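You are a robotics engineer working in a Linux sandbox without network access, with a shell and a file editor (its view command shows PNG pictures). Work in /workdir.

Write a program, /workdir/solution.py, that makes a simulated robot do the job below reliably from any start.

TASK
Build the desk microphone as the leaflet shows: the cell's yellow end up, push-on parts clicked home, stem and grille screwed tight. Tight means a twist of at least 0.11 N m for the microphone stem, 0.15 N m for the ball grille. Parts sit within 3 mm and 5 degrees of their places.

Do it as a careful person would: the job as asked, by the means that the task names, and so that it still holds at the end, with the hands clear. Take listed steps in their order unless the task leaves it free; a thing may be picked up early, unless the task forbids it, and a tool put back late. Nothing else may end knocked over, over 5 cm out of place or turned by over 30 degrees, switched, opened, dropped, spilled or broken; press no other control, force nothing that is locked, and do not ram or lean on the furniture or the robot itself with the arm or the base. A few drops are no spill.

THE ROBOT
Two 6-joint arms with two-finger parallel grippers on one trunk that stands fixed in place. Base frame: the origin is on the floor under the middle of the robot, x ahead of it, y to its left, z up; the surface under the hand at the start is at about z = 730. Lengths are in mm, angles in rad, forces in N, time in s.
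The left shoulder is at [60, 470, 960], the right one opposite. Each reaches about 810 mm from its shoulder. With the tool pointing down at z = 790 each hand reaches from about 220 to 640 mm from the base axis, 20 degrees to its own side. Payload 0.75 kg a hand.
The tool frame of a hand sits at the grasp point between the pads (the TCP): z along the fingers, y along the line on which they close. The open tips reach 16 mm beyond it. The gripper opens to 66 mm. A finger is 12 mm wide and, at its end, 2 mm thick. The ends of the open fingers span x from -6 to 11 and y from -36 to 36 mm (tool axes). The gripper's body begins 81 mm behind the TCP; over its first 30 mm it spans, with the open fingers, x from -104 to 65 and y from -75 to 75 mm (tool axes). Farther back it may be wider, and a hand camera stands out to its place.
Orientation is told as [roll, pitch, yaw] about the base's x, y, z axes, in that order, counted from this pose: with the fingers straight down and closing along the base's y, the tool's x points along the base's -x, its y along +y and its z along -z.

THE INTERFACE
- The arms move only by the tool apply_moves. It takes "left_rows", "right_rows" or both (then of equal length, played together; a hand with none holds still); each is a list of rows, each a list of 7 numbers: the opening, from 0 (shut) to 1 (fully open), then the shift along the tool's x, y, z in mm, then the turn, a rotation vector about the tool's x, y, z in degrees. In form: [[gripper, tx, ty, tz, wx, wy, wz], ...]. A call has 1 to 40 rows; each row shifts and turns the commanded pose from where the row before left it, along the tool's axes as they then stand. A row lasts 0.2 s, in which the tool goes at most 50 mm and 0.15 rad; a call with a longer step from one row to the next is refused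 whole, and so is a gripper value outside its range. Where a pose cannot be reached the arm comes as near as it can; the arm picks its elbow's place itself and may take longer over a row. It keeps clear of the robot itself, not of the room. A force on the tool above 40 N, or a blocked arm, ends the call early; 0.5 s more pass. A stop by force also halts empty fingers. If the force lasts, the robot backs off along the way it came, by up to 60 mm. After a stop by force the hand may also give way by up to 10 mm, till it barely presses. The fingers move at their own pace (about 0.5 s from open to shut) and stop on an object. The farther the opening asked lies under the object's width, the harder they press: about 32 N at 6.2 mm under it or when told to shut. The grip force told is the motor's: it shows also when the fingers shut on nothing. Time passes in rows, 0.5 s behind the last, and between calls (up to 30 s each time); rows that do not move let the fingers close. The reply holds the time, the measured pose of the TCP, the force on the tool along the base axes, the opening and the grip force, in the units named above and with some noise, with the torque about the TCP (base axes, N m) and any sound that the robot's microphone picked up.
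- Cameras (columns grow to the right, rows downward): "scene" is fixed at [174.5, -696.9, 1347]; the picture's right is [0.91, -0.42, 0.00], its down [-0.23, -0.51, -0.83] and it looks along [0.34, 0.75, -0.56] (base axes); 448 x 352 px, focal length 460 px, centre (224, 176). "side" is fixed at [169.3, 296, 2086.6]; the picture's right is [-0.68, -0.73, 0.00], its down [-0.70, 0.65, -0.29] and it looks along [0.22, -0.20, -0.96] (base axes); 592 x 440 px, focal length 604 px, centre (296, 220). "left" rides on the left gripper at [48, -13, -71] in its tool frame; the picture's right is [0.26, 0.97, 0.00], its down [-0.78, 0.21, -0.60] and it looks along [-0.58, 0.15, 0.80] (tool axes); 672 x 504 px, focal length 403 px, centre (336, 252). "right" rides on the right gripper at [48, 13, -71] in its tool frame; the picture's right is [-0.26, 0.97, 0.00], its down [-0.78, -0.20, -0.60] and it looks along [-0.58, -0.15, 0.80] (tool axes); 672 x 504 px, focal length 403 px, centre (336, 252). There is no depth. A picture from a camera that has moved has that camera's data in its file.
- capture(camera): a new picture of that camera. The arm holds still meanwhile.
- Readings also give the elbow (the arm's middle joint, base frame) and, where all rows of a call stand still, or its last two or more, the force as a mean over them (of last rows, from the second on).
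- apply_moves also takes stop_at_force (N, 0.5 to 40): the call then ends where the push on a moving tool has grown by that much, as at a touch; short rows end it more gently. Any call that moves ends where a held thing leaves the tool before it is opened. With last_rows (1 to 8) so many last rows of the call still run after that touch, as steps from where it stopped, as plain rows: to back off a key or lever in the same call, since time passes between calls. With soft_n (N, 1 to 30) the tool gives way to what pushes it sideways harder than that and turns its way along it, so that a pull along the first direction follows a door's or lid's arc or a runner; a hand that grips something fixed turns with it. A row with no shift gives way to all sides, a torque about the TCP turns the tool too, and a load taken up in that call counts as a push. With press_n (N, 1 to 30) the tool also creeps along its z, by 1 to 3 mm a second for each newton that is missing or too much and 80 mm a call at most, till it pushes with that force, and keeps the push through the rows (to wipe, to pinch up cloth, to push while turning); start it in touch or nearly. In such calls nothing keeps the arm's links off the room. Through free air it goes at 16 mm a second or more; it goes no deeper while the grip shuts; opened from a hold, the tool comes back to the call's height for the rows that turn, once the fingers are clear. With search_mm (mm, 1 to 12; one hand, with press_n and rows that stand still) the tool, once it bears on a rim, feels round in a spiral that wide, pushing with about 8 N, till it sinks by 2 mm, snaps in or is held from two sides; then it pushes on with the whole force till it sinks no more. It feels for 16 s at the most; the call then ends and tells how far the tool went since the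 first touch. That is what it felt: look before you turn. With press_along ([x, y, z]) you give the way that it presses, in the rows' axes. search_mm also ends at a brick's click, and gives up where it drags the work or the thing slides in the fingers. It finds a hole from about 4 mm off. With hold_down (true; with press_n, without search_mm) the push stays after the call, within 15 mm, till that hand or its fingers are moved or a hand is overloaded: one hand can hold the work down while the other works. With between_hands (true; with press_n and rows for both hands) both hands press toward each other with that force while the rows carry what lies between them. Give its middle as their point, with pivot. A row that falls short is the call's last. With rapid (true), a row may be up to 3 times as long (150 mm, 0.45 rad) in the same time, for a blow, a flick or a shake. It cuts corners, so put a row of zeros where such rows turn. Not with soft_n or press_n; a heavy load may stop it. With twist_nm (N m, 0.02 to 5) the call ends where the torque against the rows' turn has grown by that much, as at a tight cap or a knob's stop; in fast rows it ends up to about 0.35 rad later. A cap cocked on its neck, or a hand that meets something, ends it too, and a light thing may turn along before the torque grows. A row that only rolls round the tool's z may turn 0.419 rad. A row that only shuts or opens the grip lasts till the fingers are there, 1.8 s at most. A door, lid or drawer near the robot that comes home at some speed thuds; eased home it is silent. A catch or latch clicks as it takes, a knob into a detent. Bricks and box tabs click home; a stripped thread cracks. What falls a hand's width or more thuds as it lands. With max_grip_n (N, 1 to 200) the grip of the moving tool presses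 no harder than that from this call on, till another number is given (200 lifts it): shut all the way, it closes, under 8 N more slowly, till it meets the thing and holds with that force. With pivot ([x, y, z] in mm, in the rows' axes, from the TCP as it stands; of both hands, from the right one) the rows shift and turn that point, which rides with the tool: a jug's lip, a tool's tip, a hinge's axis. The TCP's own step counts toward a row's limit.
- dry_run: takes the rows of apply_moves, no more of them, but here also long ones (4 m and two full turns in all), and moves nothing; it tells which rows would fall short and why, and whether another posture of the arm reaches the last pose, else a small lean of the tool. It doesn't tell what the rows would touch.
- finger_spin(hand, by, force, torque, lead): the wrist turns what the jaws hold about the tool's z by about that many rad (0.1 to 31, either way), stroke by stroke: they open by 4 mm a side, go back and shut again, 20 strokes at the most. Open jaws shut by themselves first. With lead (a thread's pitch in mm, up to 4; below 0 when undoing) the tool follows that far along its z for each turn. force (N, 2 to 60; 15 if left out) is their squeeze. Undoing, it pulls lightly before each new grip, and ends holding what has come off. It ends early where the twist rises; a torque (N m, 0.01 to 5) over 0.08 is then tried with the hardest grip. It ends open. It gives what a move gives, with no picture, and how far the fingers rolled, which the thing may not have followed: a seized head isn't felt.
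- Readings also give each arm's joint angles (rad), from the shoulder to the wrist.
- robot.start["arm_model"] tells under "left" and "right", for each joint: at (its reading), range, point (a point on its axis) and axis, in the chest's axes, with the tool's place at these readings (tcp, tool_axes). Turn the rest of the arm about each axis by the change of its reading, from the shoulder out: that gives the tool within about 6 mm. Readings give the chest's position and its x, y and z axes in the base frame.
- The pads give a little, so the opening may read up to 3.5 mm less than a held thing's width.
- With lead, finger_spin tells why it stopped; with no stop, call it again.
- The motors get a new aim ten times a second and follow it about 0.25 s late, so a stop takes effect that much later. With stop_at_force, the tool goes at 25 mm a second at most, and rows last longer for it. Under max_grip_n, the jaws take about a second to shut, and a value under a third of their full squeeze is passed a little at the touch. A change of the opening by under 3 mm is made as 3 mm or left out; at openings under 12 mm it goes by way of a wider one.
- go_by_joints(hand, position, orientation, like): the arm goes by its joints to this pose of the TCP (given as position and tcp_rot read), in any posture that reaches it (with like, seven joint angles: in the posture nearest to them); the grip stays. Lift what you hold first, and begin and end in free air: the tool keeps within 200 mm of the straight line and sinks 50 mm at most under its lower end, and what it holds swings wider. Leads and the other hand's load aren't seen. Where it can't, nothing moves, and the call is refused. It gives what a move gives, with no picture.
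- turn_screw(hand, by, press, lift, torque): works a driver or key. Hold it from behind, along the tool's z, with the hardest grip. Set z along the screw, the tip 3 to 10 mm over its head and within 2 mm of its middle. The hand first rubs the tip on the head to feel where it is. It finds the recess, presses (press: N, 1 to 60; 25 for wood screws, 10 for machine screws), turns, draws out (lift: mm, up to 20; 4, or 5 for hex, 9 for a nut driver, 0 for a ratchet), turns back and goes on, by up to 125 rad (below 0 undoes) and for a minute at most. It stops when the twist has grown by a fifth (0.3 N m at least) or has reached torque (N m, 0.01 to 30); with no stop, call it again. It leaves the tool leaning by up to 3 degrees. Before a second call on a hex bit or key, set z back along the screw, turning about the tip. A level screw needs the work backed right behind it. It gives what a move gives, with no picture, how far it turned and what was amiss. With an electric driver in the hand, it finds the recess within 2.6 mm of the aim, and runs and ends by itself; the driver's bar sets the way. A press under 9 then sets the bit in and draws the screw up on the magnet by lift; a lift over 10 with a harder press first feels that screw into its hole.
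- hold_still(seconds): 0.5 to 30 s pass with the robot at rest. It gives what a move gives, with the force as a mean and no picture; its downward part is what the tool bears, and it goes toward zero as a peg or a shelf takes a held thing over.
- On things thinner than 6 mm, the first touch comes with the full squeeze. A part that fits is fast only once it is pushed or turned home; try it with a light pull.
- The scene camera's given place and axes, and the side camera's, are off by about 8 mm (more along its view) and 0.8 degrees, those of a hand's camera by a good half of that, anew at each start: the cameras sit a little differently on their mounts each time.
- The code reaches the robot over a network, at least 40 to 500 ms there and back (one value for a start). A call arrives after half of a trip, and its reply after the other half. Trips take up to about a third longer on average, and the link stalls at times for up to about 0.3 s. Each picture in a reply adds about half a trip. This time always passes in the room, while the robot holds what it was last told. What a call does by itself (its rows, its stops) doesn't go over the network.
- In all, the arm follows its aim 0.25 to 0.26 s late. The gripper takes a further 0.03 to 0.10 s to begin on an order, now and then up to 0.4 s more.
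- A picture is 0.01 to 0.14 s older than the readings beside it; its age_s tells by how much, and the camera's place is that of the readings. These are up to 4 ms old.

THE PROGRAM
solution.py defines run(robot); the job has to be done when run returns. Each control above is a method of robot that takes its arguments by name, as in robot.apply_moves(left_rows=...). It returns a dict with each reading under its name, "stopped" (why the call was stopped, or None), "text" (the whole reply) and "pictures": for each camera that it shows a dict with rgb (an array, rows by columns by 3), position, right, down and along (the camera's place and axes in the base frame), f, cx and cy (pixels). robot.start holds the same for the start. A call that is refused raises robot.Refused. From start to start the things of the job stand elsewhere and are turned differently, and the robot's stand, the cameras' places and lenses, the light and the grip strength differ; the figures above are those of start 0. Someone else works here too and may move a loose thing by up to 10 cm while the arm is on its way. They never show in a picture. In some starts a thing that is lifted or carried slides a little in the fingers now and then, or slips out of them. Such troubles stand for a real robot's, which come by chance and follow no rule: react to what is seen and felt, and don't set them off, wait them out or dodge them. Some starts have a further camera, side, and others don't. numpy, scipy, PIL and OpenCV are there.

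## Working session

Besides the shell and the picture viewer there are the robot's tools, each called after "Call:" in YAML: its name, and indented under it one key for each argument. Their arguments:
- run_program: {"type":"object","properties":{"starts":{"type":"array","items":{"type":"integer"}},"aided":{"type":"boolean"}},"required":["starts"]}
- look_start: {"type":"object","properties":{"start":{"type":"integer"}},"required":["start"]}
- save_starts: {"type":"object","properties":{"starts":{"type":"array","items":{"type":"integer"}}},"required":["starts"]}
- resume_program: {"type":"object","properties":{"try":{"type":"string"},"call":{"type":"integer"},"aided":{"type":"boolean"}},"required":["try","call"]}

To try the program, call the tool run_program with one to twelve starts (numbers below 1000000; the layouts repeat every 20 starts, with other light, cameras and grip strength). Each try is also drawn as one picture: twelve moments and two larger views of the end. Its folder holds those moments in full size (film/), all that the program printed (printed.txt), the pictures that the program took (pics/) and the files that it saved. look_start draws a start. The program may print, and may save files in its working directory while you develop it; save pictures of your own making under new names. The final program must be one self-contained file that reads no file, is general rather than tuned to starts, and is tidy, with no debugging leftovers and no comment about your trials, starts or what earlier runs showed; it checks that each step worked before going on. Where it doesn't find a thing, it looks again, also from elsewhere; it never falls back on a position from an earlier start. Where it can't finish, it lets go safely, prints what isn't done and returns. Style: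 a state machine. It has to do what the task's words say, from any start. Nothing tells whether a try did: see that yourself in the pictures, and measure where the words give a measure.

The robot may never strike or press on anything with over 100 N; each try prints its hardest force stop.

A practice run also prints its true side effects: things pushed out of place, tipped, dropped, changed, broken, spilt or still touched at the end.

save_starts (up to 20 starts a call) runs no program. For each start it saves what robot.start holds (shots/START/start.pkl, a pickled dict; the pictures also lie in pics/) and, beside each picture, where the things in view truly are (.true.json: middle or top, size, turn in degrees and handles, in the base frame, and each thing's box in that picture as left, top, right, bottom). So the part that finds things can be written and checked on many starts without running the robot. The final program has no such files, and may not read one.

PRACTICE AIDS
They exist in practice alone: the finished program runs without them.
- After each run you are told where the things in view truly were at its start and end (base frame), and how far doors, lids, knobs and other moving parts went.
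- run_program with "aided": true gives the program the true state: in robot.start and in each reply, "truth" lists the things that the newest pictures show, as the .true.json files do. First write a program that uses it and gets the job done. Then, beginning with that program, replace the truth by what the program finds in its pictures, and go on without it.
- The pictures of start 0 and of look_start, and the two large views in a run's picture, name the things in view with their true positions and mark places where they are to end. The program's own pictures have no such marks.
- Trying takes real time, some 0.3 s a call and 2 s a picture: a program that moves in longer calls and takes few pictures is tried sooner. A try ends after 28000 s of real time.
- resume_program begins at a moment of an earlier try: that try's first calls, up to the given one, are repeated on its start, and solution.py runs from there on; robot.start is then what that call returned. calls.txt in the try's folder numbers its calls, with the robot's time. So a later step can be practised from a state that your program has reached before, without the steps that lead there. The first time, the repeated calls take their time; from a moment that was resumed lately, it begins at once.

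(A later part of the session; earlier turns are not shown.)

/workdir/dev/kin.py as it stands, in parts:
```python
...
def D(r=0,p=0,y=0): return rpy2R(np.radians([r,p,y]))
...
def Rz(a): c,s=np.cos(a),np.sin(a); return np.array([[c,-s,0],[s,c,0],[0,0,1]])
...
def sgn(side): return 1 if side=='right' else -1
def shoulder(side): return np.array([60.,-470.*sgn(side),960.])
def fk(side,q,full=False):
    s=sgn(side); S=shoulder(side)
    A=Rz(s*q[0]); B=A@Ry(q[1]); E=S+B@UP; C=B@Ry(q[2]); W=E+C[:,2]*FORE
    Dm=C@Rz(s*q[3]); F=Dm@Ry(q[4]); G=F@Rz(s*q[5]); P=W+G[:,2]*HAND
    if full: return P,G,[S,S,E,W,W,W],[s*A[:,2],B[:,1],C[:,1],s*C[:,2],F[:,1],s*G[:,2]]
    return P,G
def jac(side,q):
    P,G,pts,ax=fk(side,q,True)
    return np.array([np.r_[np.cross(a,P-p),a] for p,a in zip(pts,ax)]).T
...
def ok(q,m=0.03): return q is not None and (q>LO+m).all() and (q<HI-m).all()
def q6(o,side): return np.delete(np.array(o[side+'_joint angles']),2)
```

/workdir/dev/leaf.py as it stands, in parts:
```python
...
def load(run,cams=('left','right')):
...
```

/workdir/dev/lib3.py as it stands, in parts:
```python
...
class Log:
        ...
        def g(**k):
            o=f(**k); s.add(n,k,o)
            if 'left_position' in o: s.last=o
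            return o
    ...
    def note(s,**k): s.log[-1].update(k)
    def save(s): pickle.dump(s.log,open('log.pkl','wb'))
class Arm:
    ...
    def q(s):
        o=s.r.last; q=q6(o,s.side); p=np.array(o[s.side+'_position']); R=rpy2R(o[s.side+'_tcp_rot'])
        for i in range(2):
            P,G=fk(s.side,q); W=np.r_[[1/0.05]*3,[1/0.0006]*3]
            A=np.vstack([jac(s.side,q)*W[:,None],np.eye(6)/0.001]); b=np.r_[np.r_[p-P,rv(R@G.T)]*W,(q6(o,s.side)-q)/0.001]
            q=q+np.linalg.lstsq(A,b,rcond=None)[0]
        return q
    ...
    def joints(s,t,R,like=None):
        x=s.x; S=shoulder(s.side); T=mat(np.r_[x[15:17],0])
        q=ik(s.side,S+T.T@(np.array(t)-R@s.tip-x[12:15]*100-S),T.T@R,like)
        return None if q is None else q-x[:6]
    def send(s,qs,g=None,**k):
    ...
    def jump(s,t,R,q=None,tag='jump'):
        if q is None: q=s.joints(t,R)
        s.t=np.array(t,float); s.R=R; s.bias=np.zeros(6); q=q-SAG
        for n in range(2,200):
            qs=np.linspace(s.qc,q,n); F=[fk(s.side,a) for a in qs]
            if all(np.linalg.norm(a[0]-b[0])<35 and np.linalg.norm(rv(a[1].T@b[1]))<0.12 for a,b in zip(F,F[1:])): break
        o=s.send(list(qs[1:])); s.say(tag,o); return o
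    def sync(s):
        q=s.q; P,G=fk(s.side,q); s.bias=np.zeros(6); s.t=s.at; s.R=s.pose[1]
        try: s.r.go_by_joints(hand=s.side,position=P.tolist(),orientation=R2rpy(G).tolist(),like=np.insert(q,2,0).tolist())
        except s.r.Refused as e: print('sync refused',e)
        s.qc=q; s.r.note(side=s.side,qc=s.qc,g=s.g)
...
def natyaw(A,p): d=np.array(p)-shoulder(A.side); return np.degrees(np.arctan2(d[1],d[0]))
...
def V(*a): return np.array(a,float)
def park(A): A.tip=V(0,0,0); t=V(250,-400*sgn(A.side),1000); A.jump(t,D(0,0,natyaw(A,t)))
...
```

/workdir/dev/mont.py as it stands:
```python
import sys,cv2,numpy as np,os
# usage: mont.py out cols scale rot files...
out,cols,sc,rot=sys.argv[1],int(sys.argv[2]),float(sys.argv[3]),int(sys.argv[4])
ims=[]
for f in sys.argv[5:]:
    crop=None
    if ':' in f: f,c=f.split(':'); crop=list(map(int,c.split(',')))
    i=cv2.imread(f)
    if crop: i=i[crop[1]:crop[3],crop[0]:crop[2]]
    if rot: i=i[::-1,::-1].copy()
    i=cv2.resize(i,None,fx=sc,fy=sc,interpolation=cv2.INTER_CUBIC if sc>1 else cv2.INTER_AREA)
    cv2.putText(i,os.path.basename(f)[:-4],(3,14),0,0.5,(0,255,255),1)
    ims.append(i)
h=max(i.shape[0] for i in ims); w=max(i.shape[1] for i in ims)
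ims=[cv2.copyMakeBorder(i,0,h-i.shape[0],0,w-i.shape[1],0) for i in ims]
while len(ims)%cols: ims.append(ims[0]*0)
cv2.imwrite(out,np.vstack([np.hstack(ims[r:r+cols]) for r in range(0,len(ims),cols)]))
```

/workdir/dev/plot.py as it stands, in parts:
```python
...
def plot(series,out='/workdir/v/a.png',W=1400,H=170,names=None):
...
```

Call:
resume_program:
  try: "015_start11"
  call: 200
  aided: true

```text
start 11: the program ran to its end; ended at 338 s after 89 calls; force stops 0; side effects: none; picture: runs/016_start11/film.png
truly, at the start (base frame, mm): microphone cell middle [466.0, -96.0, 765.0], turned 103.0 degrees; channel colour ring middle [497.0, -271.0, 745.0], turned 168.0 degrees; gain wheel knob middle [333.0, 108.0, 748.0], turned -64.0 degrees; talk button cap middle [298.0, 245.0, 748.0], turned 142.0 degrees; microphone stem middle [379.0, 137.0, 750.0], turned 169.0 degrees; microphone barrel middle [412.0, 305.0, 756.0], turned 50.0 degrees; ball grille middle [306.0, -217.0, 768.0], turned -7.0 degrees; microphone capsule middle [518.0, -322.0, 753.0], turned -51.0 degrees; microphone base middle [423.0, 0.0, 758.0], turned -90.0 degrees; microphone work board middle [478.0, 0.0, 750.0], turned -90.0 degrees; microphone leaflet middle [642.0, 0.0, 873.0], turned -90.0 degrees
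truly, at the end (base frame, mm): microphone cell middle [466.0, -96.0, 765.0], turned 103.0 degrees; channel colour ring middle [497.0, -271.0, 745.0], turned 168.0 degrees; gain wheel knob middle [271.0, -3.0, 774.0], turned -89.0 degrees; talk button cap middle [290.0, -56.0, 773.0], turned 125.0 degrees; microphone stem middle [324.0, -14.0, 800.0], turned 107.0 degrees; microphone barrel middle [325.0, -18.0, 873.0], turned 67.0 degrees; ball grille middle [306.0, -217.0, 768.0], turned -7.0 degrees; microphone capsule middle [518.0, -322.0, 753.0], turned -51.0 degrees
[ 0.1 -0.6 -0.9] [-0.4  0.1  0.2] F [-0.8, 1.0, 0.8] Tz -0.05 w 42.9 
253 l grip at [391.3 148.1 799.1] err [ 0.3 -0.9 -0.9] [-0.6 -0.1  0.2] F [1.8, -1.3, 5.7] Tz -0.01 w 31.2 
tip [ 4.3   0.   74.82]
257 l jump at [322.2 -14.3 896.4] err [-1.8 -0.7  0.4] [ 0.   0.2 -0.2] F [-5.3, 7.7, -2.7] Tz -0.03 w 31.2 
265 l down at [324.  -13.3 836.3] err [ 0.   0.3 -2.2] [ 0.1 -0.2 -0.1] F [5.6, -11.5, -0.8] Tz -0.01 w 31.2 
267 l h0 at [323.7 -12.5 835.1] err [-0.3  1.1 -0.9] [ 0.1 -0.2 -0.2] F [5.5, -11.3, -1.9] Tz -0.02 w 31.2 
268 l h-2 at [324.1 -13.1 834.7] err [0.1 0.5 0.7] [-0.1 -0.3 -0.1] F [6.0, -10.5, 0.0] Tz -0.02 w 31.2 
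269 l h-4 at [323.8 -13.2 834.1] err [-0.2  0.4  2.1] [-0.2 -0.4 -0.1] F [5.2, -11.5, 0.6] Tz -0.02 w 31.2 
270 l h-6 at [324.1 -13.7 833.7] err [ 0.1 -0.1  3.7] [-0.4 -0.5 -0.1] F [4.9, -9.2, 1.4] Tz -0.05 w 31.2 
271 l h-8 at [324.1 -13.8 833.7] err [ 0.1 -0.2  5.7] [-0.4 -0.5 -0.1] F [0.9, -1.2, -2.2] Tz -0.04 w 31.2 
272 l h-10 at [325.  -15.3 833.6] err [ 1.  -1.7  7.6] [-0.8 -0.7 -0.1] F [3.1, -5.9, 1.3] Tz -0.04 w 31.2 
273 l h-12 at [325.2 -15.8 833.5] err [ 1.2 -2.2  9.5] [-0.9 -0.8 -0.1] F [3.6, -6.9, 2.7] Tz 0.0 w 31.2 
274 l h-15 at [325.4 -16.  831.9] err [ 1.4 -2.4 10.9] [-1.3 -1.  -0.1] F [3.5, -9.2, 5.9] Tz -0.04 w 31.2 
275 l h-18 at [325.5 -16.2 831.9] err [ 1.5 -2.6 13.9] [-1.3 -1.  -0.1] F [0.3, -1.4, 3.5] Tz 0.04 w 31.2 
276 l h-21 at [326.3 -17.6 830.6] err [ 2.3 -4.  15.6] [-1.6 -1.2 -0.1] F [1.9, -3.2, 5.4] Tz 0.02 w 31.2 
277 l h-24 at [326.8 -18.9 829.6] err [ 2.8 -5.3 17.6] [-1.9 -1.3 -0.1] F [2.1, -4.7, 7.1] Tz -0.01 w 31.2 
278 l h-27 at [327.2 -19.9 829.4] err [ 3.2 -6.3 20.4] [-2.1 -1.4 -0.1] F [0.2, -1.0, 8.0] Tz 0.02 w 31.2 
279 l h-30 at [327.6 -22.2 828.5] err [ 3.6 -8.6 22.5] [-2.6 -1.6 -0.1] F [3.0, -5.6, 13.3] Tz 0.04 w 31.2 
280 l h-34 at [328.5 -23.6 828.3] err [  4.5 -10.   26.3] [-3.  -1.8 -0.2] F [3.0, -5.0, 15.4] Tz 0.03 w 30.8 
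281 l h-38 at [329.1 -25.4 828. ] err [  5.1 -11.8  30. ] [-3.4 -2.1 -0.1] F [2.0, -4.1, 17.0] Tz 0.02 w 30.8 
282 l h-42 at [329.5 -26.3 827.7] err [  5.5 -12.7  33.7] [-3.7 -2.2 -0.1] F [0.9, -2.8, 18.4] Tz 0.05 w 30.8 
    {'stem': ([324.0, -14.0, 800.0], 107.0, 0), 'barrel': ([326.0, -21.0, 872.0], 67.0, 10), 'base': ([303.0, -21.0, 758.0], -70.0, 0)}
286 l grip at [327.4 -24.2 822.7] err [-2.1  2.1 -5. ] [ 0.2  0.3 -0. ] F [2.2, -4.1, 0.0] Tz -0.02 w 38.8 
289 l jump at [ 252.   400.3 1003.4] err [2.  0.3 3.4] [-0.1 -0.5 -0.2] F [1.7, -0.4, 1.8] Tz 0.04 w 38.8
```

```bash
cd /workdir; head -22 runs/016_start11/printed.txt | cut -c1-160; python dev/mont.py v/a.png 3 0.9 1 $(ls runs/016_start11/pics/*left.png | tail -12); cd dev; cat > t.py <<'E'
from kin import *; from plot import plot
np.set_printoptions(suppress=True,linewidth=200,precision=2)
log=pickle.load(open('../runs/016_start11/log.pkl','rb'))
es=[e for i,e in enumerate(log) if e.get('side')=='left' and 'qc' in e and (24<=i<117 or i>204)]
T=[];Lg=[]
for e in es:
    o=e['out']; q=q6(o,'left'); J=jac('left',q); J[:3]/=1000
    T.append(J.T@np.r_[o['left_ft_force'],o['left_wrist_torque']]); Lg.append(q-e['qc'])
T=np.array(T);Lg=np.array(Lg)
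for j in range(6):
    k=np.polyfit(Lg[:,j],T[:,j],1); print(j,k,np.std(T[:,j]-np.polyval(k,Lg[:,j])),'neutral',-k[1]/k[0]*1e3)
plot([[T[:,j],np.polyval(np.polyfit(Lg[:,j],T[:,j],1),Lg[:,j])] for j in range(6)],'../v/b.png')
E
python t.py
```

```text
201 l grip at [323.6 -12.  760.3] err [ -0.    1.3 -44.9] [ 0.2  0.  -0.6] F [-2.7, 5.6, 0.2] Tz 0.08 w 36.9 
204 l jump at [ 251.9  398.7 1004.9] err [ 1.9 -1.3  4.9] [-0.  -0.5 -0.7] F [1.8, -1.7, 0.9] Tz -0.08 w 36.9 
grasp q [ 0.7   0.58  1.91 -0.72  0.79 -1.08]
206 l jump at [419.8 294.3 857. ] err [-1.3  2.8  1.5] [-0.3  0.1  0.6] F [-2.6, 2.7, 0.6] Tz 0.12 w 36.9 
207 l grip at [420.5 293.7 856.8] err [-0.6  2.1  1.3] [-0.2  0.1  0.6] F [-3.5, 1.7, 0.1] Tz 0.06 w 50.5 
217 l down at [422.5 290.6 758.7] err [ 1.3 -0.9  3.2] [-0.3 -0.3 -0.1] F [-2.2, 0.8, 6.7] Tz -0.05 w 50.5 
218 l grip at [422.9 289.  758.6] err [ 1.8 -2.5  3.1] [-0.5 -0.4 -0.2] F [-1.0, 1.8, 4.7] Tz -0.1 w 31.2 
90 [ 0.85  0.61  2.34  0.1  -0.93 -0.03]
222 l jump at [390.3 152.2 825.3] err [ 0.3  2.2 -4.7] [ 1.3  0.4 -0. ] F [3.1, -1.8, -5.0] Tz -0.07 w 31.2 
229 l down at [390.2 149.7 742.1] err [ 0.2 -0.3 -0.9] [ 0.1  0.  -0.1] F [-2.0, 1.0, 3.1] Tz 0.01 w 31.2 
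230 l h1 at [390.5 149.9 740.9] err [ 0.5 -0.1 -0.1] [ 0.1 -0.1 -0.2] F [-2.0, 2.5, 5.1] Tz -0.04 w 31.2 
231 l h-1 at [391.  149.7 740.9] err [ 1.  -0.3  1.9] [-0.1 -0.3 -0.1] F [-2.8, 2.4, 5.2] Tz 0.03 w 31.2 
232 l h-3 at [392.1 148.4 741. ] err [ 2.1 -1.6  4. ] [-0.4 -0.6 -0.2] F [-5.4, 3.3, 8.5] Tz 0.1 w 31.2 
235 l grip at [392.5 148.1 741.5] err [ 0.4 -0.3  0.4] [-0.1 -0.1 -0. ] F [1.0, -0.3, -0.5] Tz 0.03 w 50.9 
239 l jump at [250.3 399.1 999.1] err [ 0.3 -0.9 -0.9] [-0.1  0.2 -0.4] F [0.4, -0.3, -1.8] Tz -0.04 w 50.9 
    {'stem': ([324.0, -14.0, 800.0], 107.0, 0), 'barrel': ([391.0, 149.0, 783.0], 87.0, 0)}
241 l jump at [387.7 154.8 901.1] err [-3.3  5.8  1.1] [0.1 0.3 0.1] F [-4.0, 4.2, -0.7] Tz 0.04 w 50.9 
242 l grip at [388.8 154.3 900.5] err [-2.2  5.3  0.5] [0.1 0.  0. ] F [-3.5, 3.6, 0.1] Tz -0.07 w 42.9 
252 l down at [391.1 148.4 799.1] err [ 0.1 -0.6 -0.9] [-0.4  0.1  0.2] F [-0.8, 1.0, 0.8] Tz -0.05 w 42.9 
253 l grip at [391.3 148.1 799.1] err [ 0.3 -0.9 -0.9] [-0.6 -0.1  0.2] F [1.8, -1.3, 5.7] Tz -0.01 w 31.2 
tip [ 4.3   0.   74.82]
257 l jump at [322.2 -14.3 896.4] err [-1.8 -0.7  0.4] [ 0.   0.2 -0.2] F [-5.3, 7.7, -2.7] Tz -0.03 w 31.2 
0 [35.84 -0.02] 0.2790332896305994 neutral 0.513536916293064
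1 [95.5  -1.79] 1.5956788109706839 neutral 18.720712461913728
2 [57.07 -0.83] 1.492676454711059 neutral 14.611828399770683
3 [13.31 -0.01] 0.11506471793830692 neutral 0.8008177346783366
4 [36.12 -0.04] 1.0677368723265899 neutral 1.008091415835965
5 [ 2.44 -0.01] 0.04213570466155238 neutral 3.863743800502131
```

View /workdir/v/a.png

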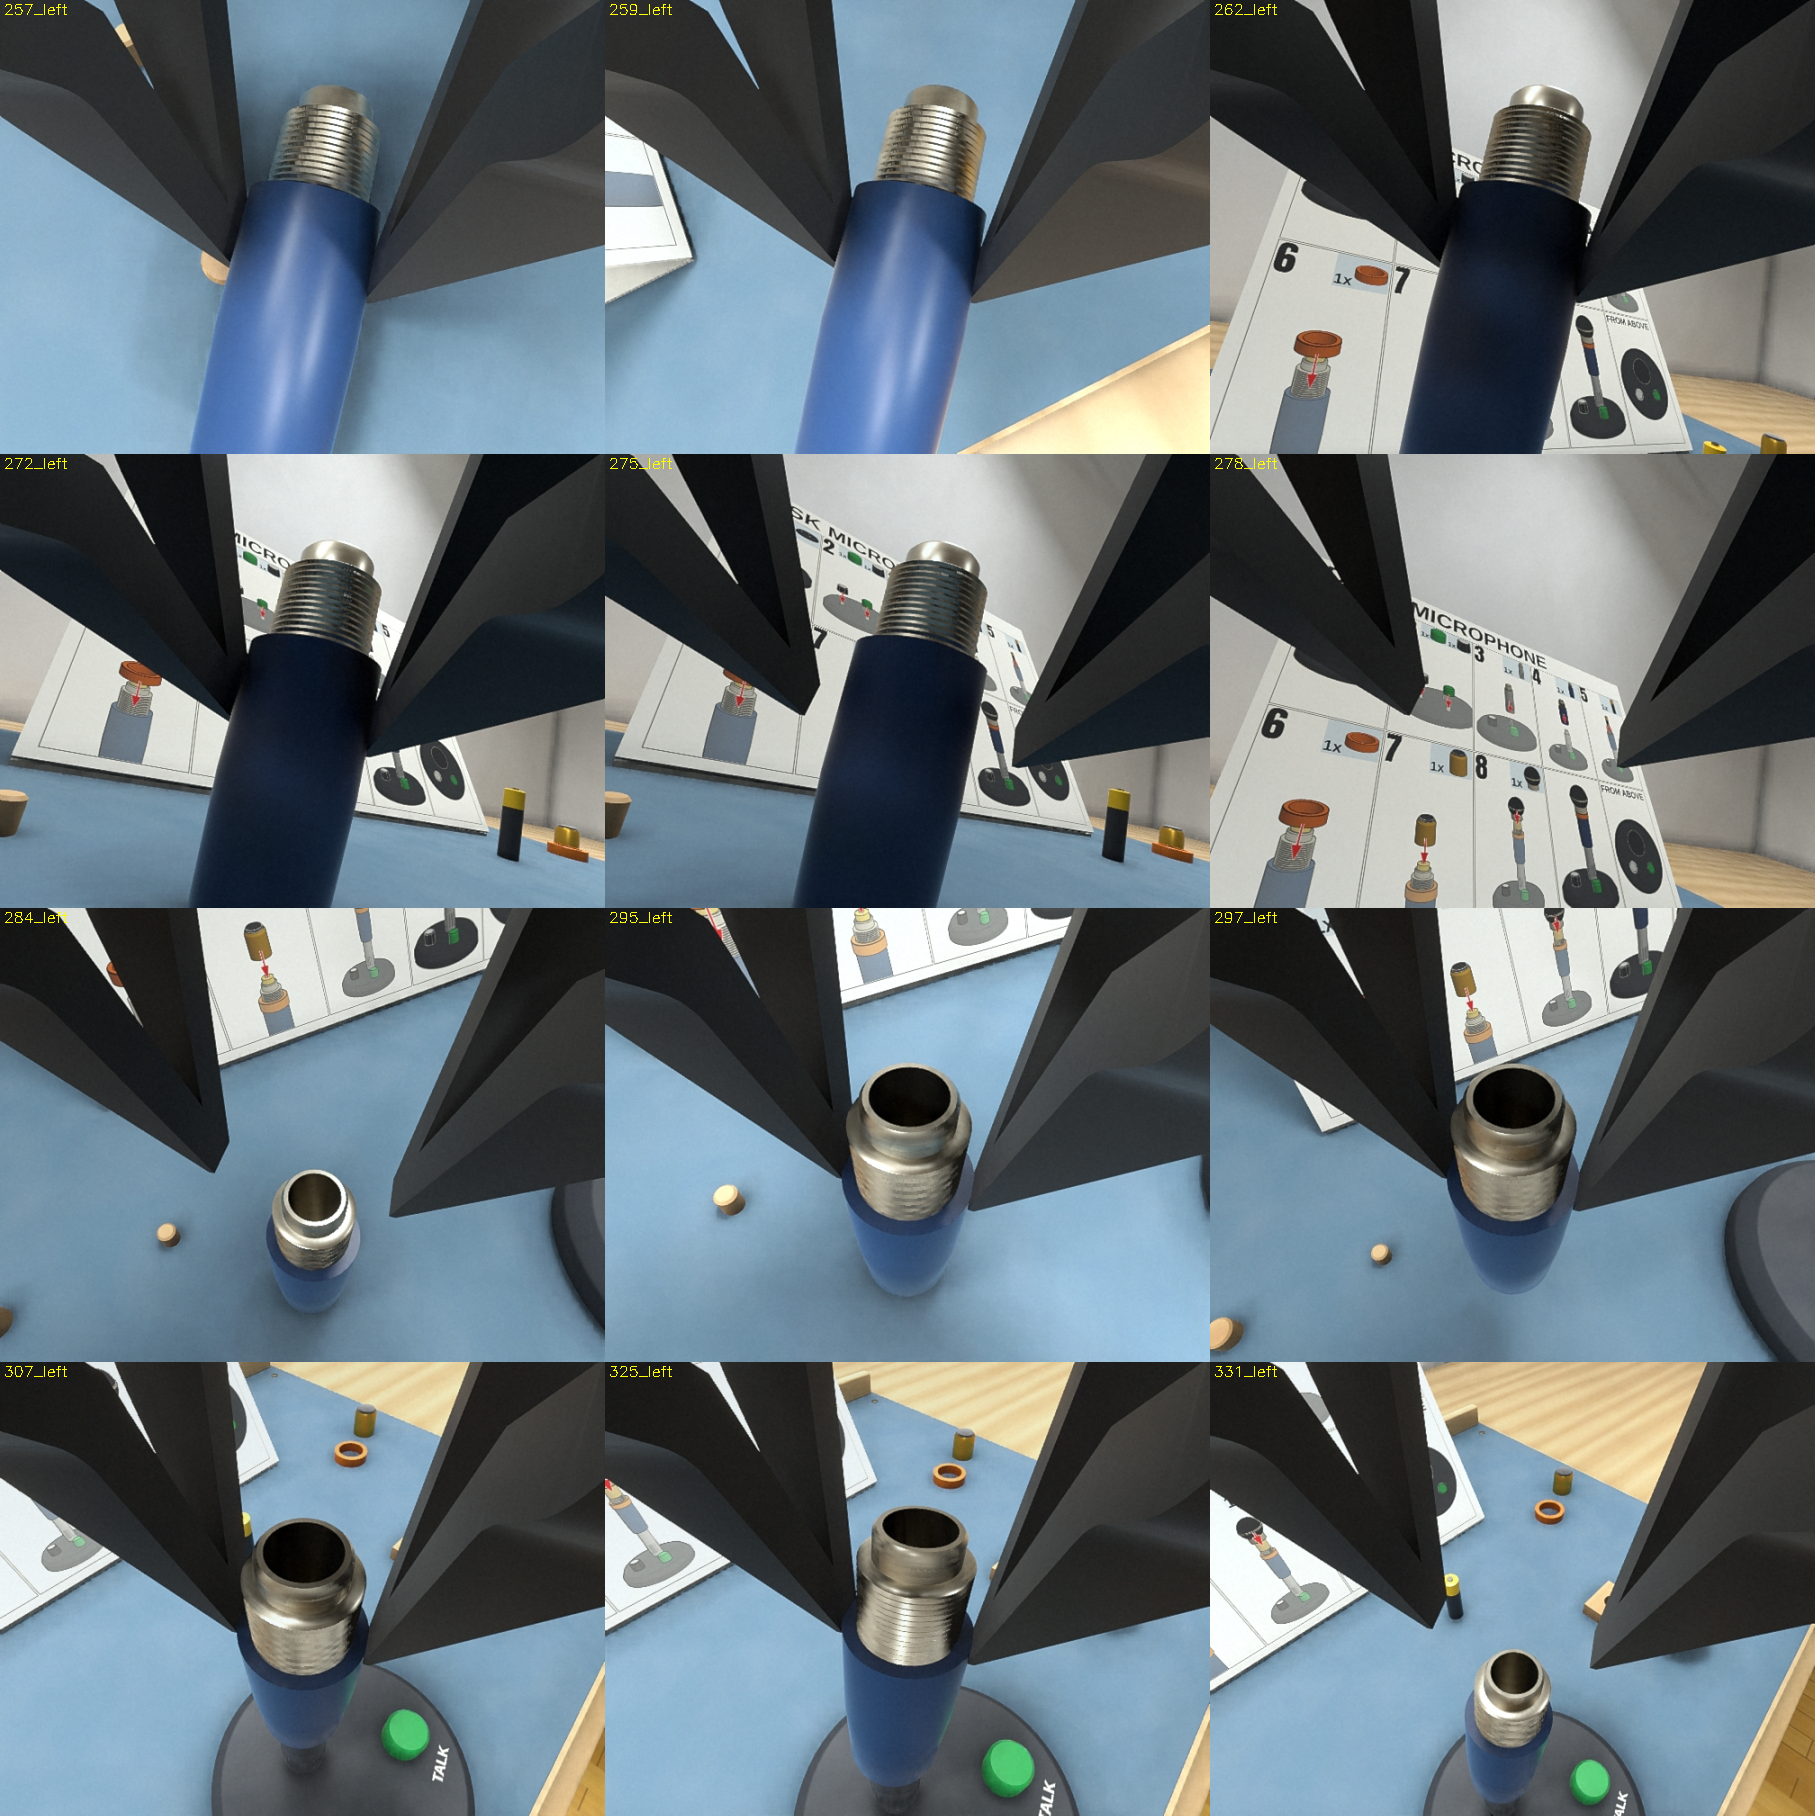

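View /workdir/v/b.png

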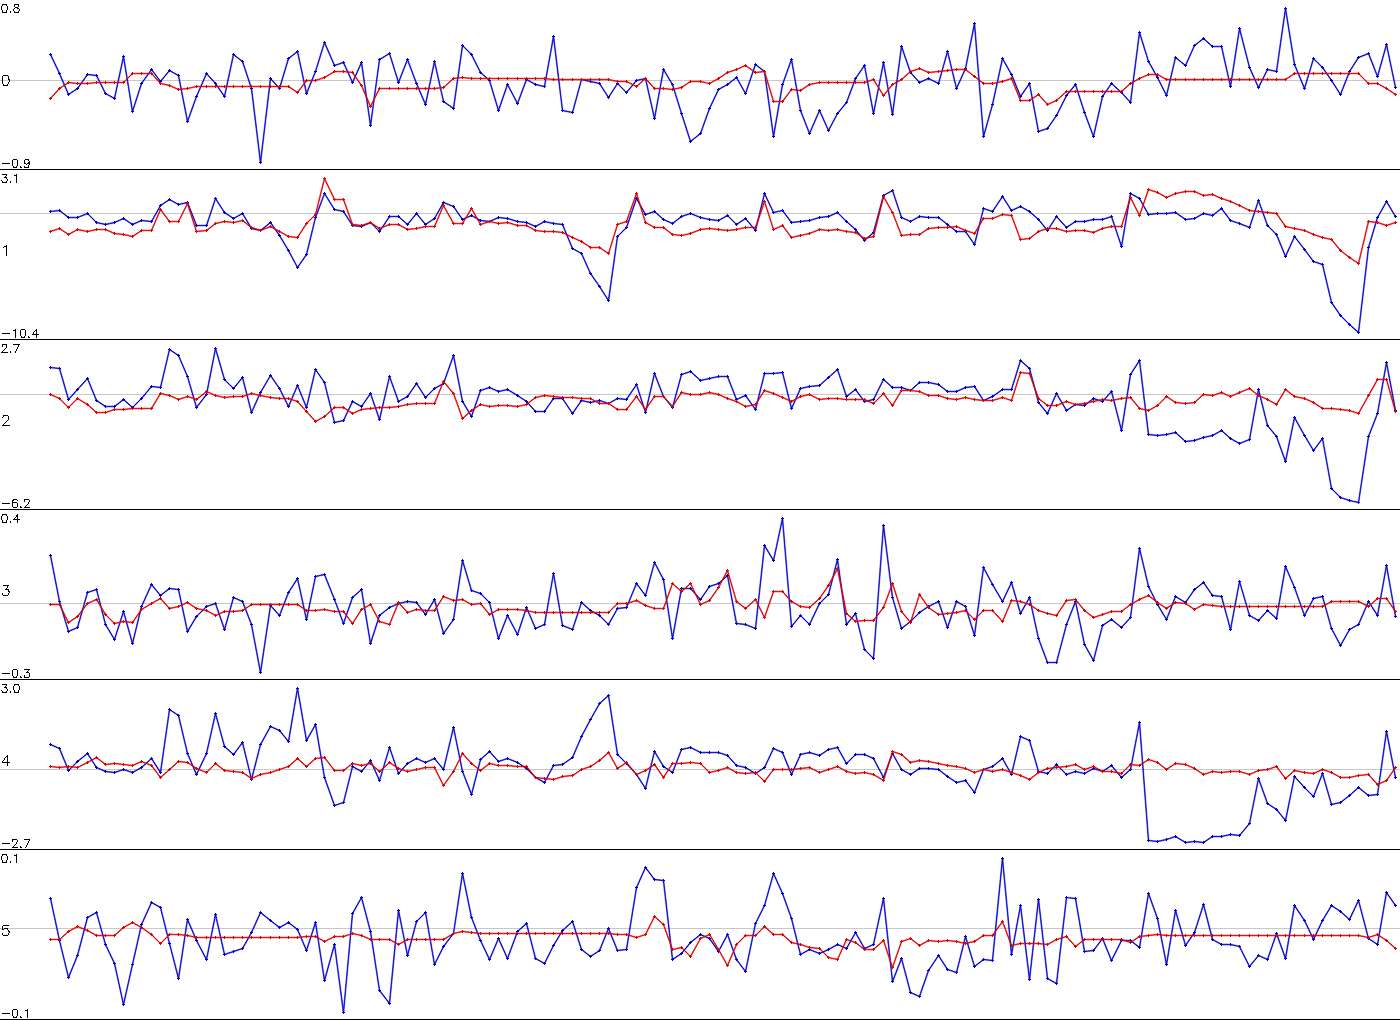

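```bash
cd /workdir/dev; cat > t.py <<'E'
from kin import *
np.set_printoptions(suppress=True,linewidth=200,precision=1)
log=pickle.load(open('../runs/016_start11/log.pkl','rb'))
K=np.array([43,265,227,10.4,37,10.4])
q0=q6(log[257]['out'],'left'); print(np.round(q0,2).tolist())
for i in range(257,283):
    e=log[i]
    if 'qc' not in e: continue
    o=e['out']; q=q6(o,'left'); J=jac('left',q); J[:3]/=1000
    tau=K*(q-e['qc']-np.array([0,14,9,0,0,0])*1e-3)
    print(i,'q',(q-q0)[[1,2,4]]*1e3,'lag',(q-e['qc'])[[1,2,4]]*1e3,'F',o['left_ft_force'],'Fpos',np.linalg.lstsq(J[:3].T,tau,rcond=None)[0],'z',o['left_position'][2])
E
python t.py
```

```text
[1.09, 0.86, 0.51, -0.06, 1.79, -0.0]
257 q [0. 0. 0.] lag [17.9  1.1  5.7] F [-5.3, 7.7, -2.7] Fpos [ 1.8 -3.5 -0.5] z 971.0
258 q [ -21.  190. -148.] lag [41.3 -0.7 12.1] F [6.0, -11.9, -0.7] Fpos [  5.2  -9.8 -10.6] z 926.5
259 q [ -25.  213. -169.] lag [38.3  3.6  8.7] F [6.4, -11.8, -0.9] Fpos [ 4.  -7.6 -9.9] z 920.9
260 q [ -26.  237. -195.] lag [34.  13.5  2.4] F [6.6, -11.1, -1.1] Fpos [ 1.6 -2.9 -8.9] z 915.1
261 q [ -28.  244. -207.] lag [37.6  7.1  7.9] F [5.6, -11.2, -1.2] Fpos [ 3.3 -6.1 -9.9] z 914.3
262 q [ -30.  253. -218.] lag [39.2  6.4  7. ] F [6.4, -12.1, -0.2] Fpos [  3.8  -7.  -10.7] z 912.7
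263 q [ -33.  260. -227.] lag [39.6  7.1  3.3] F [6.0, -12.3, -0.4] Fpos [  4.   -7.2 -11. ] z 912.4
264 q [ -39.  274. -237.] lag [35.8 14.9 -3. ] F [5.8, -12.4, -1.2] Fpos [  1.9  -3.4 -10. ] z 910.7
265 q [ -40.  278. -237.] lag [37.1 14.4  0.3] F [5.6, -11.5, -0.8] Fpos [  2.   -3.7 -10.5] z 911.0
267 q [ -44.  288. -246.] lag [33.1 17.  -0.8] F [5.5, -11.3, -1.9] Fpos [ 0.9 -1.6 -8.9] z 909.8
268 q [ -46.  290. -251.] lag [30.7 13.3  0.4] F [6.0, -10.5, 0.0] Fpos [ 1.4 -2.5 -7.6] z 909.4
269 q [ -49.  300. -258.] lag [26.9 17.7 -0.4] F [5.2, -11.5, 0.6] Fpos [-0.2  0.3 -6.2] z 908.8
270 q [ -53.  309. -267.] lag [22.  21.1 -3.2] F [4.9, -9.2, 1.4] Fpos [-1.6  2.8 -4.3] z 908.4
271 q [ -53.  307. -269.] lag [21.1 13.8  0.8] F [0.9, -1.2, -2.2] Fpos [-0.2  0.2 -3.4] z 908.4
272 q [ -53.  309. -274.] lag [20.1 10.5  1.9] F [3.1, -5.9, 1.3] Fpos [ 0.4 -0.8 -2.7] z 908.3
273 q [ -53.  309. -277.] lag [19.   5.3  4.8] F [3.6, -6.9, 2.7] Fpos [ 1.3 -2.5 -1.9] z 908.2
274 q [ -61.  332. -298.] lag [ 7.8 20.8 -7.3] F [3.5, -9.2, 5.9] Fpos [-3.4  6.1  2. ] z 906.6
275 q [ -61.  332. -298.] lag [ 5.8 13.5  1.5] F [0.3, -1.4, 3.5] Fpos [-2.6  4.2  3.4] z 906.6
276 q [ -61.  337. -309.] lag [ 3.8 11.5 -0.9] F [1.9, -3.2, 5.4] Fpos [-2.3  3.7  4.4] z 905.3
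277 q [ -63.  340. -319.] lag [-0.4  7.6 -2.3] F [2.1, -4.7, 7.1] Fpos [-2.   3.1  6.4] z 904.2
278 q [ -63.  340. -323.] lag [-2.7  1.   2.1] F [0.2, -1.0, 8.0] Fpos [-1.   1.3  7.9] z 904.0
279 q [ -63.  346. -335.] lag [-5.1  0.6 -1.5] F [3.0, -5.6, 13.3] Fpos [-1.1  1.5  8.8] z 903.1
280 q [ -67.  354. -351.] lag [-14.9   0.4  -6.6] F [3.0, -5.0, 15.4] Fpos [-2.4  3.8 13.1] z 902.8
281 q [ -70.  360. -361.] lag [-21.6  -1.4  -5.7] F [2.0, -4.1, 17.0] Fpos [-3.1  5.1 16.2] z 902.5
282 q [ -72.  365. -370.] lag [-26.8  -3.9  -4.1] F [0.9, -2.8, 18.4] Fpos [-3.5  5.7 18.7] z 902.2
```

```bash
cd /workdir; cat > dev/x_11.py <<'E'
def run(robot):
    r=Log(robot); L=Arm(r,'left',np.zeros(17)); R=Arm(r,'right',np.zeros(17))
    try: main(r,L,R)
    finally: r.save()
def main(r,L,R):
    rng=np.random.default_rng(1)
    for A in (L,R): A.say=lambda *a:0; A.sync(); park(A)
    for A in (L,R):
        n=0
        while n<14:
            rad=rng.uniform(260,620); a=rng.uniform(0.6,1.25)*sgn(A.side); t=shoulder(A.side)*[1,1,0]+V(rad*np.cos(a),rad*np.sin(a),rng.uniform(870,950))
            if t[0]>400 or t[0]<260: continue
            Rr=D(0,-rng.uniform(0,35)*(n%2),natyaw(A,t))@Rz(rng.uniform(-1.5,1.5)); q=A.joints(t,Rr)
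            if not ok(q,0.1) or q[2]<0.7 or abs(q[4])<0.4: continue
            n+=1; A.jump(t,Rr); s=rng.choice([-1,1],6)
            for d in (s,-s):
                A.send([A.qc+d*0.012*k for k in (1,2,3,4)]); r.note(d=d,kind='fast')
                A.send([A.qc+d*0.004]); r.note(d=d,kind='slow')
            if n%4==0:
                for k in range(3): r.hold_still(seconds=3); r.note(side=A.side,qc=A.qc,d=-s,kind='wait')
        park(A)
E
cat dev/kin.py dev/lib3.py dev/x_11.py > solution.py
```

```text
(no output)
```

Call:
run_program:
  starts: [11,5,0,26]
  aided: true

```text
start 11: the program ran to its end; ended at 294 s after 164 calls; force stops 0; side effects: none; picture: runs/017_start11/film.png
truly, at the start (base frame, mm): microphone cell middle [466.0, -96.0, 765.0], turned 103.0 degrees; channel colour ring middle [497.0, -271.0, 745.0], turned 168.0 degrees; gain wheel knob middle [333.0, 108.0, 748.0], turned -64.0 degrees; talk button cap middle [298.0, 245.0, 748.0], turned 142.0 degrees; microphone stem middle [379.0, 137.0, 750.0], turned 169.0 degrees; microphone barrel middle [412.0, 305.0, 756.0], turned 50.0 degrees; ball grille middle [306.0, -217.0, 768.0], turned -7.0 degrees; microphone capsule middle [518.0, -322.0, 753.0], turned -51.0 degrees; microphone base middle [423.0, 0.0, 758.0], turned -90.0 degrees; microphone work board middle [478.0, 0.0, 750.0], turned -90.0 degrees; microphone leaflet middle [642.0, 0.0, 873.0], turned -90.0 degrees
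truly, at the end (base frame, mm): microphone cell middle [466.0, -96.0, 765.0], turned 103.0 degrees; channel colour ring middle [497.0, -271.0, 745.0], turned 168.0 degrees; gain wheel knob middle [333.0, 108.0, 748.0], turned -64.0 degrees; talk button cap middle [298.0, 245.0, 748.0], turned 142.0 degrees; microphone stem middle [379.0, 137.0, 750.0], turned 169.0 degrees; microphone barrel middle [412.0, 305.0, 756.0], turned 50.0 degrees; ball grille middle [306.0, -217.0, 768.0], turned -7.0 degrees; microphone capsule middle [518.0, -322.0, 753.0], turned -51.0 degrees

start 5: the program ran to its end; ended at 287 s after 164 calls; force stops 0; side effects: none; picture: runs/017_start5/film.png
truly, at the start (base frame, mm): microphone cell middle [315.0, -240.0, 765.0], turned 123.0 degrees; channel colour ring middle [496.0, -143.0, 745.0], turned -10.0 degrees; gain wheel knob middle [401.0, 316.0, 748.0], turned 76.0 degrees; talk button cap middle [350.0, -128.0, 748.0], turned -48.0 degrees; microphone stem middle [352.0, 328.0, 750.0], turned 140.0 degrees; microphone barrel middle [321.0, 139.0, 756.0], turned -126.0 degrees; ball grille middle [466.0, -317.0, 768.0], turned -21.0 degrees; microphone capsule middle [416.0, -125.0, 753.0], turned -9.0 degrees; microphone base middle [423.0, 0.0, 758.0], turned -90.0 degrees; microphone work board middle [478.0, 0.0, 750.0], turned -90.0 degrees; microphone leaflet middle [642.0, 0.0, 873.0], turned -90.0 degrees
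truly, at the end (base frame, mm): microphone cell middle [315.0, -240.0, 765.0], turned 123.0 degrees; channel colour ring middle [496.0, -143.0, 745.0], turned -10.0 degrees; gain wheel knob middle [401.0, 316.0, 748.0], turned 76.0 degrees; talk button cap middle [350.0, -128.0, 748.0], turned -48.0 degrees; microphone stem middle [352.0, 328.0, 750.0], turned 140.0 degrees; microphone barrel middle [321.0, 139.0, 756.0], turned -126.0 degrees; ball grille middle [466.0, -317.0, 768.0], turned -21.0 degrees; microphone capsule middle [416.0, -125.0, 753.0], turned -9.0 degrees

start 0: the program ran to its end; ended at 291 s after 164 calls; force stops 0; side effects: none; picture: runs/017_start0/film.png
truly, at the start (base frame, mm): microphone cell middle [504.0, -329.0, 765.0], turned 100.0 degrees; channel colour ring middle [367.0, -157.0, 745.0], turned 122.0 degrees; gain wheel knob middle [432.0, 282.0, 748.0], turned -44.0 degrees; talk button cap middle [339.0, 24.0, 748.0], turned -111.0 degrees; microphone stem middle [364.0, 361.0, 750.0], turned 39.0 degrees; microphone barrel middle [356.0, 130.0, 756.0], turned 9.0 degrees; ball grille middle [572.0, -218.0, 768.0], turned -110.0 degrees; microphone capsule middle [393.0, -57.0, 753.0], turned 159.0 degrees; microphone base middle [473.0, 50.0, 758.0], turned -90.0 degrees; microphone work board middle [528.0, 50.0, 750.0], turned -90.0 degrees; microphone leaflet middle [692.0, 50.0, 873.0], turned -90.0 degrees
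truly, at the end (base frame, mm): microphone cell middle [504.0, -329.0, 765.0], turned 100.0 degrees; channel colour ring middle [367.0, -157.0, 745.0], turned 122.0 degrees; gain wheel knob middle [432.0, 282.0, 748.0], turned -44.0 degrees; talk button cap middle [339.0, 24.0, 748.0], turned -111.0 degrees; microphone stem middle [364.0, 361.0, 750.0], turned 39.0 degrees; microphone barrel middle [356.0, 130.0, 756.0], turned 9.0 degrees; ball grille middle [572.0, -218.0, 768.0], turned -110.0 degrees; microphone capsule middle [393.0, -57.0, 753.0], turned 159.0 degrees

start 26: the program ran to its end; ended at 275 s after 164 calls; force stops 0; side effects: none; picture: runs/017_start26/film.png
truly, at the start (base frame, mm): microphone cell middle [458.0, -102.0, 765.0], turned 99.0 degrees; channel colour ring middle [382.0, -187.0, 745.0], turned 142.0 degrees; gain wheel knob middle [457.0, 441.0, 748.0], turned 125.0 degrees; talk button cap middle [564.0, 356.0, 748.0], turned -31.0 degrees; microphone stem middle [441.0, 348.0, 750.0], turned -59.0 degrees; microphone barrel middle [517.0, 257.0, 756.0], turned -11.0 degrees; ball grille middle [531.0, -271.0, 768.0], turned 171.0 degrees; microphone capsule middle [554.0, -118.0, 753.0], turned -32.0 degrees; microphone base middle [473.0, 100.0, 758.0], turned -90.0 degrees; microphone work board middle [528.0, 100.0, 750.0], turned -90.0 degrees; microphone leaflet middle [692.0, 100.0, 873.0], turned -90.0 degrees
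truly, at the end (base frame, mm): microphone cell middle [458.0, -102.0, 765.0], turned 99.0 degrees; channel colour ring middle [382.0, -187.0, 745.0], turned 142.0 degrees; gain wheel knob middle [457.0, 441.0, 748.0], turned 125.0 degrees; talk button cap middle [564.0, 356.0, 748.0], turned -31.0 degrees; microphone stem middle [441.0, 348.0, 750.0], turned -59.0 degrees; microphone barrel middle [517.0, 257.0, 756.0], turned -11.0 degrees; ball grille middle [531.0, -271.0, 768.0], turned 171.0 degrees; microphone capsule middle [554.0, -118.0, 753.0], turned -32.0 degrees
```

```bash
cd /workdir/dev; cat > t.py <<'E'
from kin import *
import glob
np.set_printoptions(suppress=True,linewidth=200,precision=1)
def grav(side,q):
    P,G,pts,ax=fk(side,q,True); S,_,E,W=pts[:4]
    ms=[(0.8,S+(E-S)*0.65,2),(1.1,E+(W-E)*0.5,3),(1.1,W+G[:,2]*75,6)]
    return np.array([sum(m*9.81e-3*ax[j]@np.cross(c-pts[j],[0,0,-1]) for m,c,n in ms if j<n) for j in range(6)])
for run in sorted(glob.glob('../runs/017*')):
    log=pickle.load(open(run+'/log.pkl','rb'))
    for side in ('left','right'):
        print(run,side)
        for kind in ('fast','slow'):
            es=[e for e in log if e.get('side')==side and e.get('kind')==kind]
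            lag=np.array([q6(e['out'],side)-e['qc'] for e in es])*1e3; d=np.array([e['d'] for e in es]); g=np.array([grav(side,e['qc']) for e in es]); out=''
            for j in range(6):
                X=np.c_[-d[:,j],g[:,j]] if j not in(0,5) else -d[:,j:j+1]
                if j in (1,2): X=np.c_[X,-d[:,j]*(g[:,j]-g[:,j].mean())]
                k=np.linalg.lstsq(X,lag[:,j],rcond=None)[0]; out+=f' j{j+1} {k} s{np.std(lag[:,j]-X@k):.1f}'
            print('  ',kind,out)
print(g.mean(0),g.std(0))
for i,e in enumerate(log):
    if e.get('kind')=='wait' or (i+1<len(log) and log[i+1].get('kind')=='wait'): print((q6(e['out'],e['side'])-e['qc'])*1e3,e['d']) if i<70 else 0
E
python t.py
```

```text
../runs/017_start0 left
   fast  j1 [3.8] s1.8 j2 [12.1  2.1  1. ] s2.5 j3 [ 8.1  2.4 -1.6] s3.3 j4 [ 2.7 39. ] s3.3 j5 [2.  3.1] s3.2 j6 [4.3] s3.5
   slow  j1 [4.1] s1.6 j2 [11.4  2.1  1.1] s1.7 j3 [ 6.   2.2 -1. ] s2.4 j4 [ 3.1 -4.8] s2.4 j5 [0.4 3.7] s2.6 j6 [4.3] s3.3
../runs/017_start0 right
   fast  j1 [5.4] s2.5 j2 [9.5 2.1 0.6] s2.3 j3 [6.9 2.1 0.5] s2.0 j4 [ 2.8 20.5] s2.9 j5 [2.1 7.5] s2.9 j6 [4.8] s4.9
   slow  j1 [5.] s2.6 j2 [10.2  2.2  0.6] s1.8 j3 [5.8 2.1 0. ] s2.7 j4 [  3.3 -26.5] s3.2 j5 [1.2 5.6] s2.9 j6 [4.] s4.6
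../runs/017_start11 left
   fast  j1 [2.7] s2.1 j2 [11.6  2.   1.4] s4.2 j3 [ 7.1  2.3 -5.5] s6.7 j4 [2.6 7.2] s2.2 j5 [2.8 9.1] s4.3 j6 [5.1] s3.5
   slow  j1 [3.8] s2.2 j2 [10.7  2.   1.4] s3.0 j3 [ 5.6  2.5 -5.2] s5.6 j4 [  2.9 -13.2] s2.6 j5 [2.8 7.6] s4.2 j6 [3.9] s3.8
../runs/017_start11 right
   fast  j1 [5.6] s3.0 j2 [9.9 1.9 1. ] s3.0 j3 [ 7.6  2.3 -1. ] s4.9 j4 [  3.1 -26.7] s3.3 j5 [ 2.8 10.3] s4.3 j6 [4.1] s4.7
   slow  j1 [5.7] s2.6 j2 [10.   1.9  0.8] s2.6 j3 [ 6.4  2.5 -3.6] s3.5 j4 [3.  3.9] s3.2 j5 [1.5 4.3] s3.1 j6 [3.6] s4.9
../runs/017_start26 left
   fast  j1 [4.7] s1.9 j2 [12.1  2.1  1.3] s2.1 j3 [6.9 2.5 1.6] s3.6 j4 [ 1.8 50.4] s2.4 j5 [2.  3.1] s3.7 j6 [5.8] s3.4
   slow  j1 [5.] s1.7 j2 [11.3  2.1  1.3] s1.7 j3 [7.  2.3 1.8] s2.9 j4 [ 1.  66.4] s2.2 j5 [1.4 5.6] s3.5 j6 [3.8] s3.2
../runs/017_start26 right
   fast  j1 [6.] s2.6 j2 [10.7  2.2  0.9] s2.6 j3 [7.  2.2 0.5] s3.5 j4 [3.4 7.5] s2.7 j5 [ 1.3 10.2] s3.1 j6 [5.1] s4.8
   slow  j1 [6.4] s2.4 j2 [10.1  2.2  0.8] s2.5 j3 [ 5.6  2.  -3.1] s3.6 j4 [ 3.1 -2.5] s3.1 j5 [1.1 7.1] s4.0 j6 [4.7] s3.8
../runs/017_start5 left
   fast  j1 [5.4] s2.5 j2 [11.6  2.1  0.9] s3.3 j3 [7.4 2.6 4.1] s6.4 j4 [ 1.8 29.6] s2.4 j5 [2.6 0.3] s4.8 j6 [5.3] s3.4
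   slow  j1 [5.6] s1.8 j2 [12.   2.2  1.2] s2.7 j3 [6.3 2.3 4.3] s5.1 j4 [ 2.2 -0.4] s2.7 j5 [2.3 1.3] s4.1 j6 [4.4] s2.8
../runs/017_start5 right
   fast  j1 [6.6] s2.9 j2 [9.8 2.2 1.1] s2.4 j3 [ 7.2  2.4 -1.2] s3.1 j4 [ 2.8 24.4] s4.0 j5 [1.8 6.9] s3.5 j6 [5.8] s5.1
   slow  j1 [6.] s3.0 j2 [9.4 2.1 0.9] s2.8 j3 [ 6.9  2.5 -5.5] s4.2 j4 [ 0.3 54.4] s4.1 j5 [1.5 4.4] s3.8 j6 [4.] s5.5
[ 0.   6.5  4.4  0.   0.1 -0. ] [0.  2.3 0.3 0.  0.1 0. ]
[-7.1 27.5 21.5 -2.   1.8 -3.1] [ 1 -1 -1 -1 -1  1]
[-5.1 27.5 19.5 -2.   1.8 -3.1] [ 1 -1 -1 -1 -1  1]
[-5.1 25.5 18.5 -2.   1.8 -3.1] [ 1 -1 -1 -1 -1  1]
[-5.1 25.5 16.5 -2.   1.8 -1.1] [ 1 -1 -1 -1 -1  1]
[-6.3  6.1 16.6  2.   1.8 -4.2] [ 1  1 -1 -1 -1  1]
[-4.3  8.1 14.6  2.   0.8 -4.2] [ 1  1 -1 -1 -1  1]
[-4.3  8.1 14.6  2.   0.8 -4.2] [ 1  1 -1 -1 -1  1]
[-4.3 10.1 13.6  2.   0.8 -4.2] [ 1  1 -1 -1 -1  1]
```

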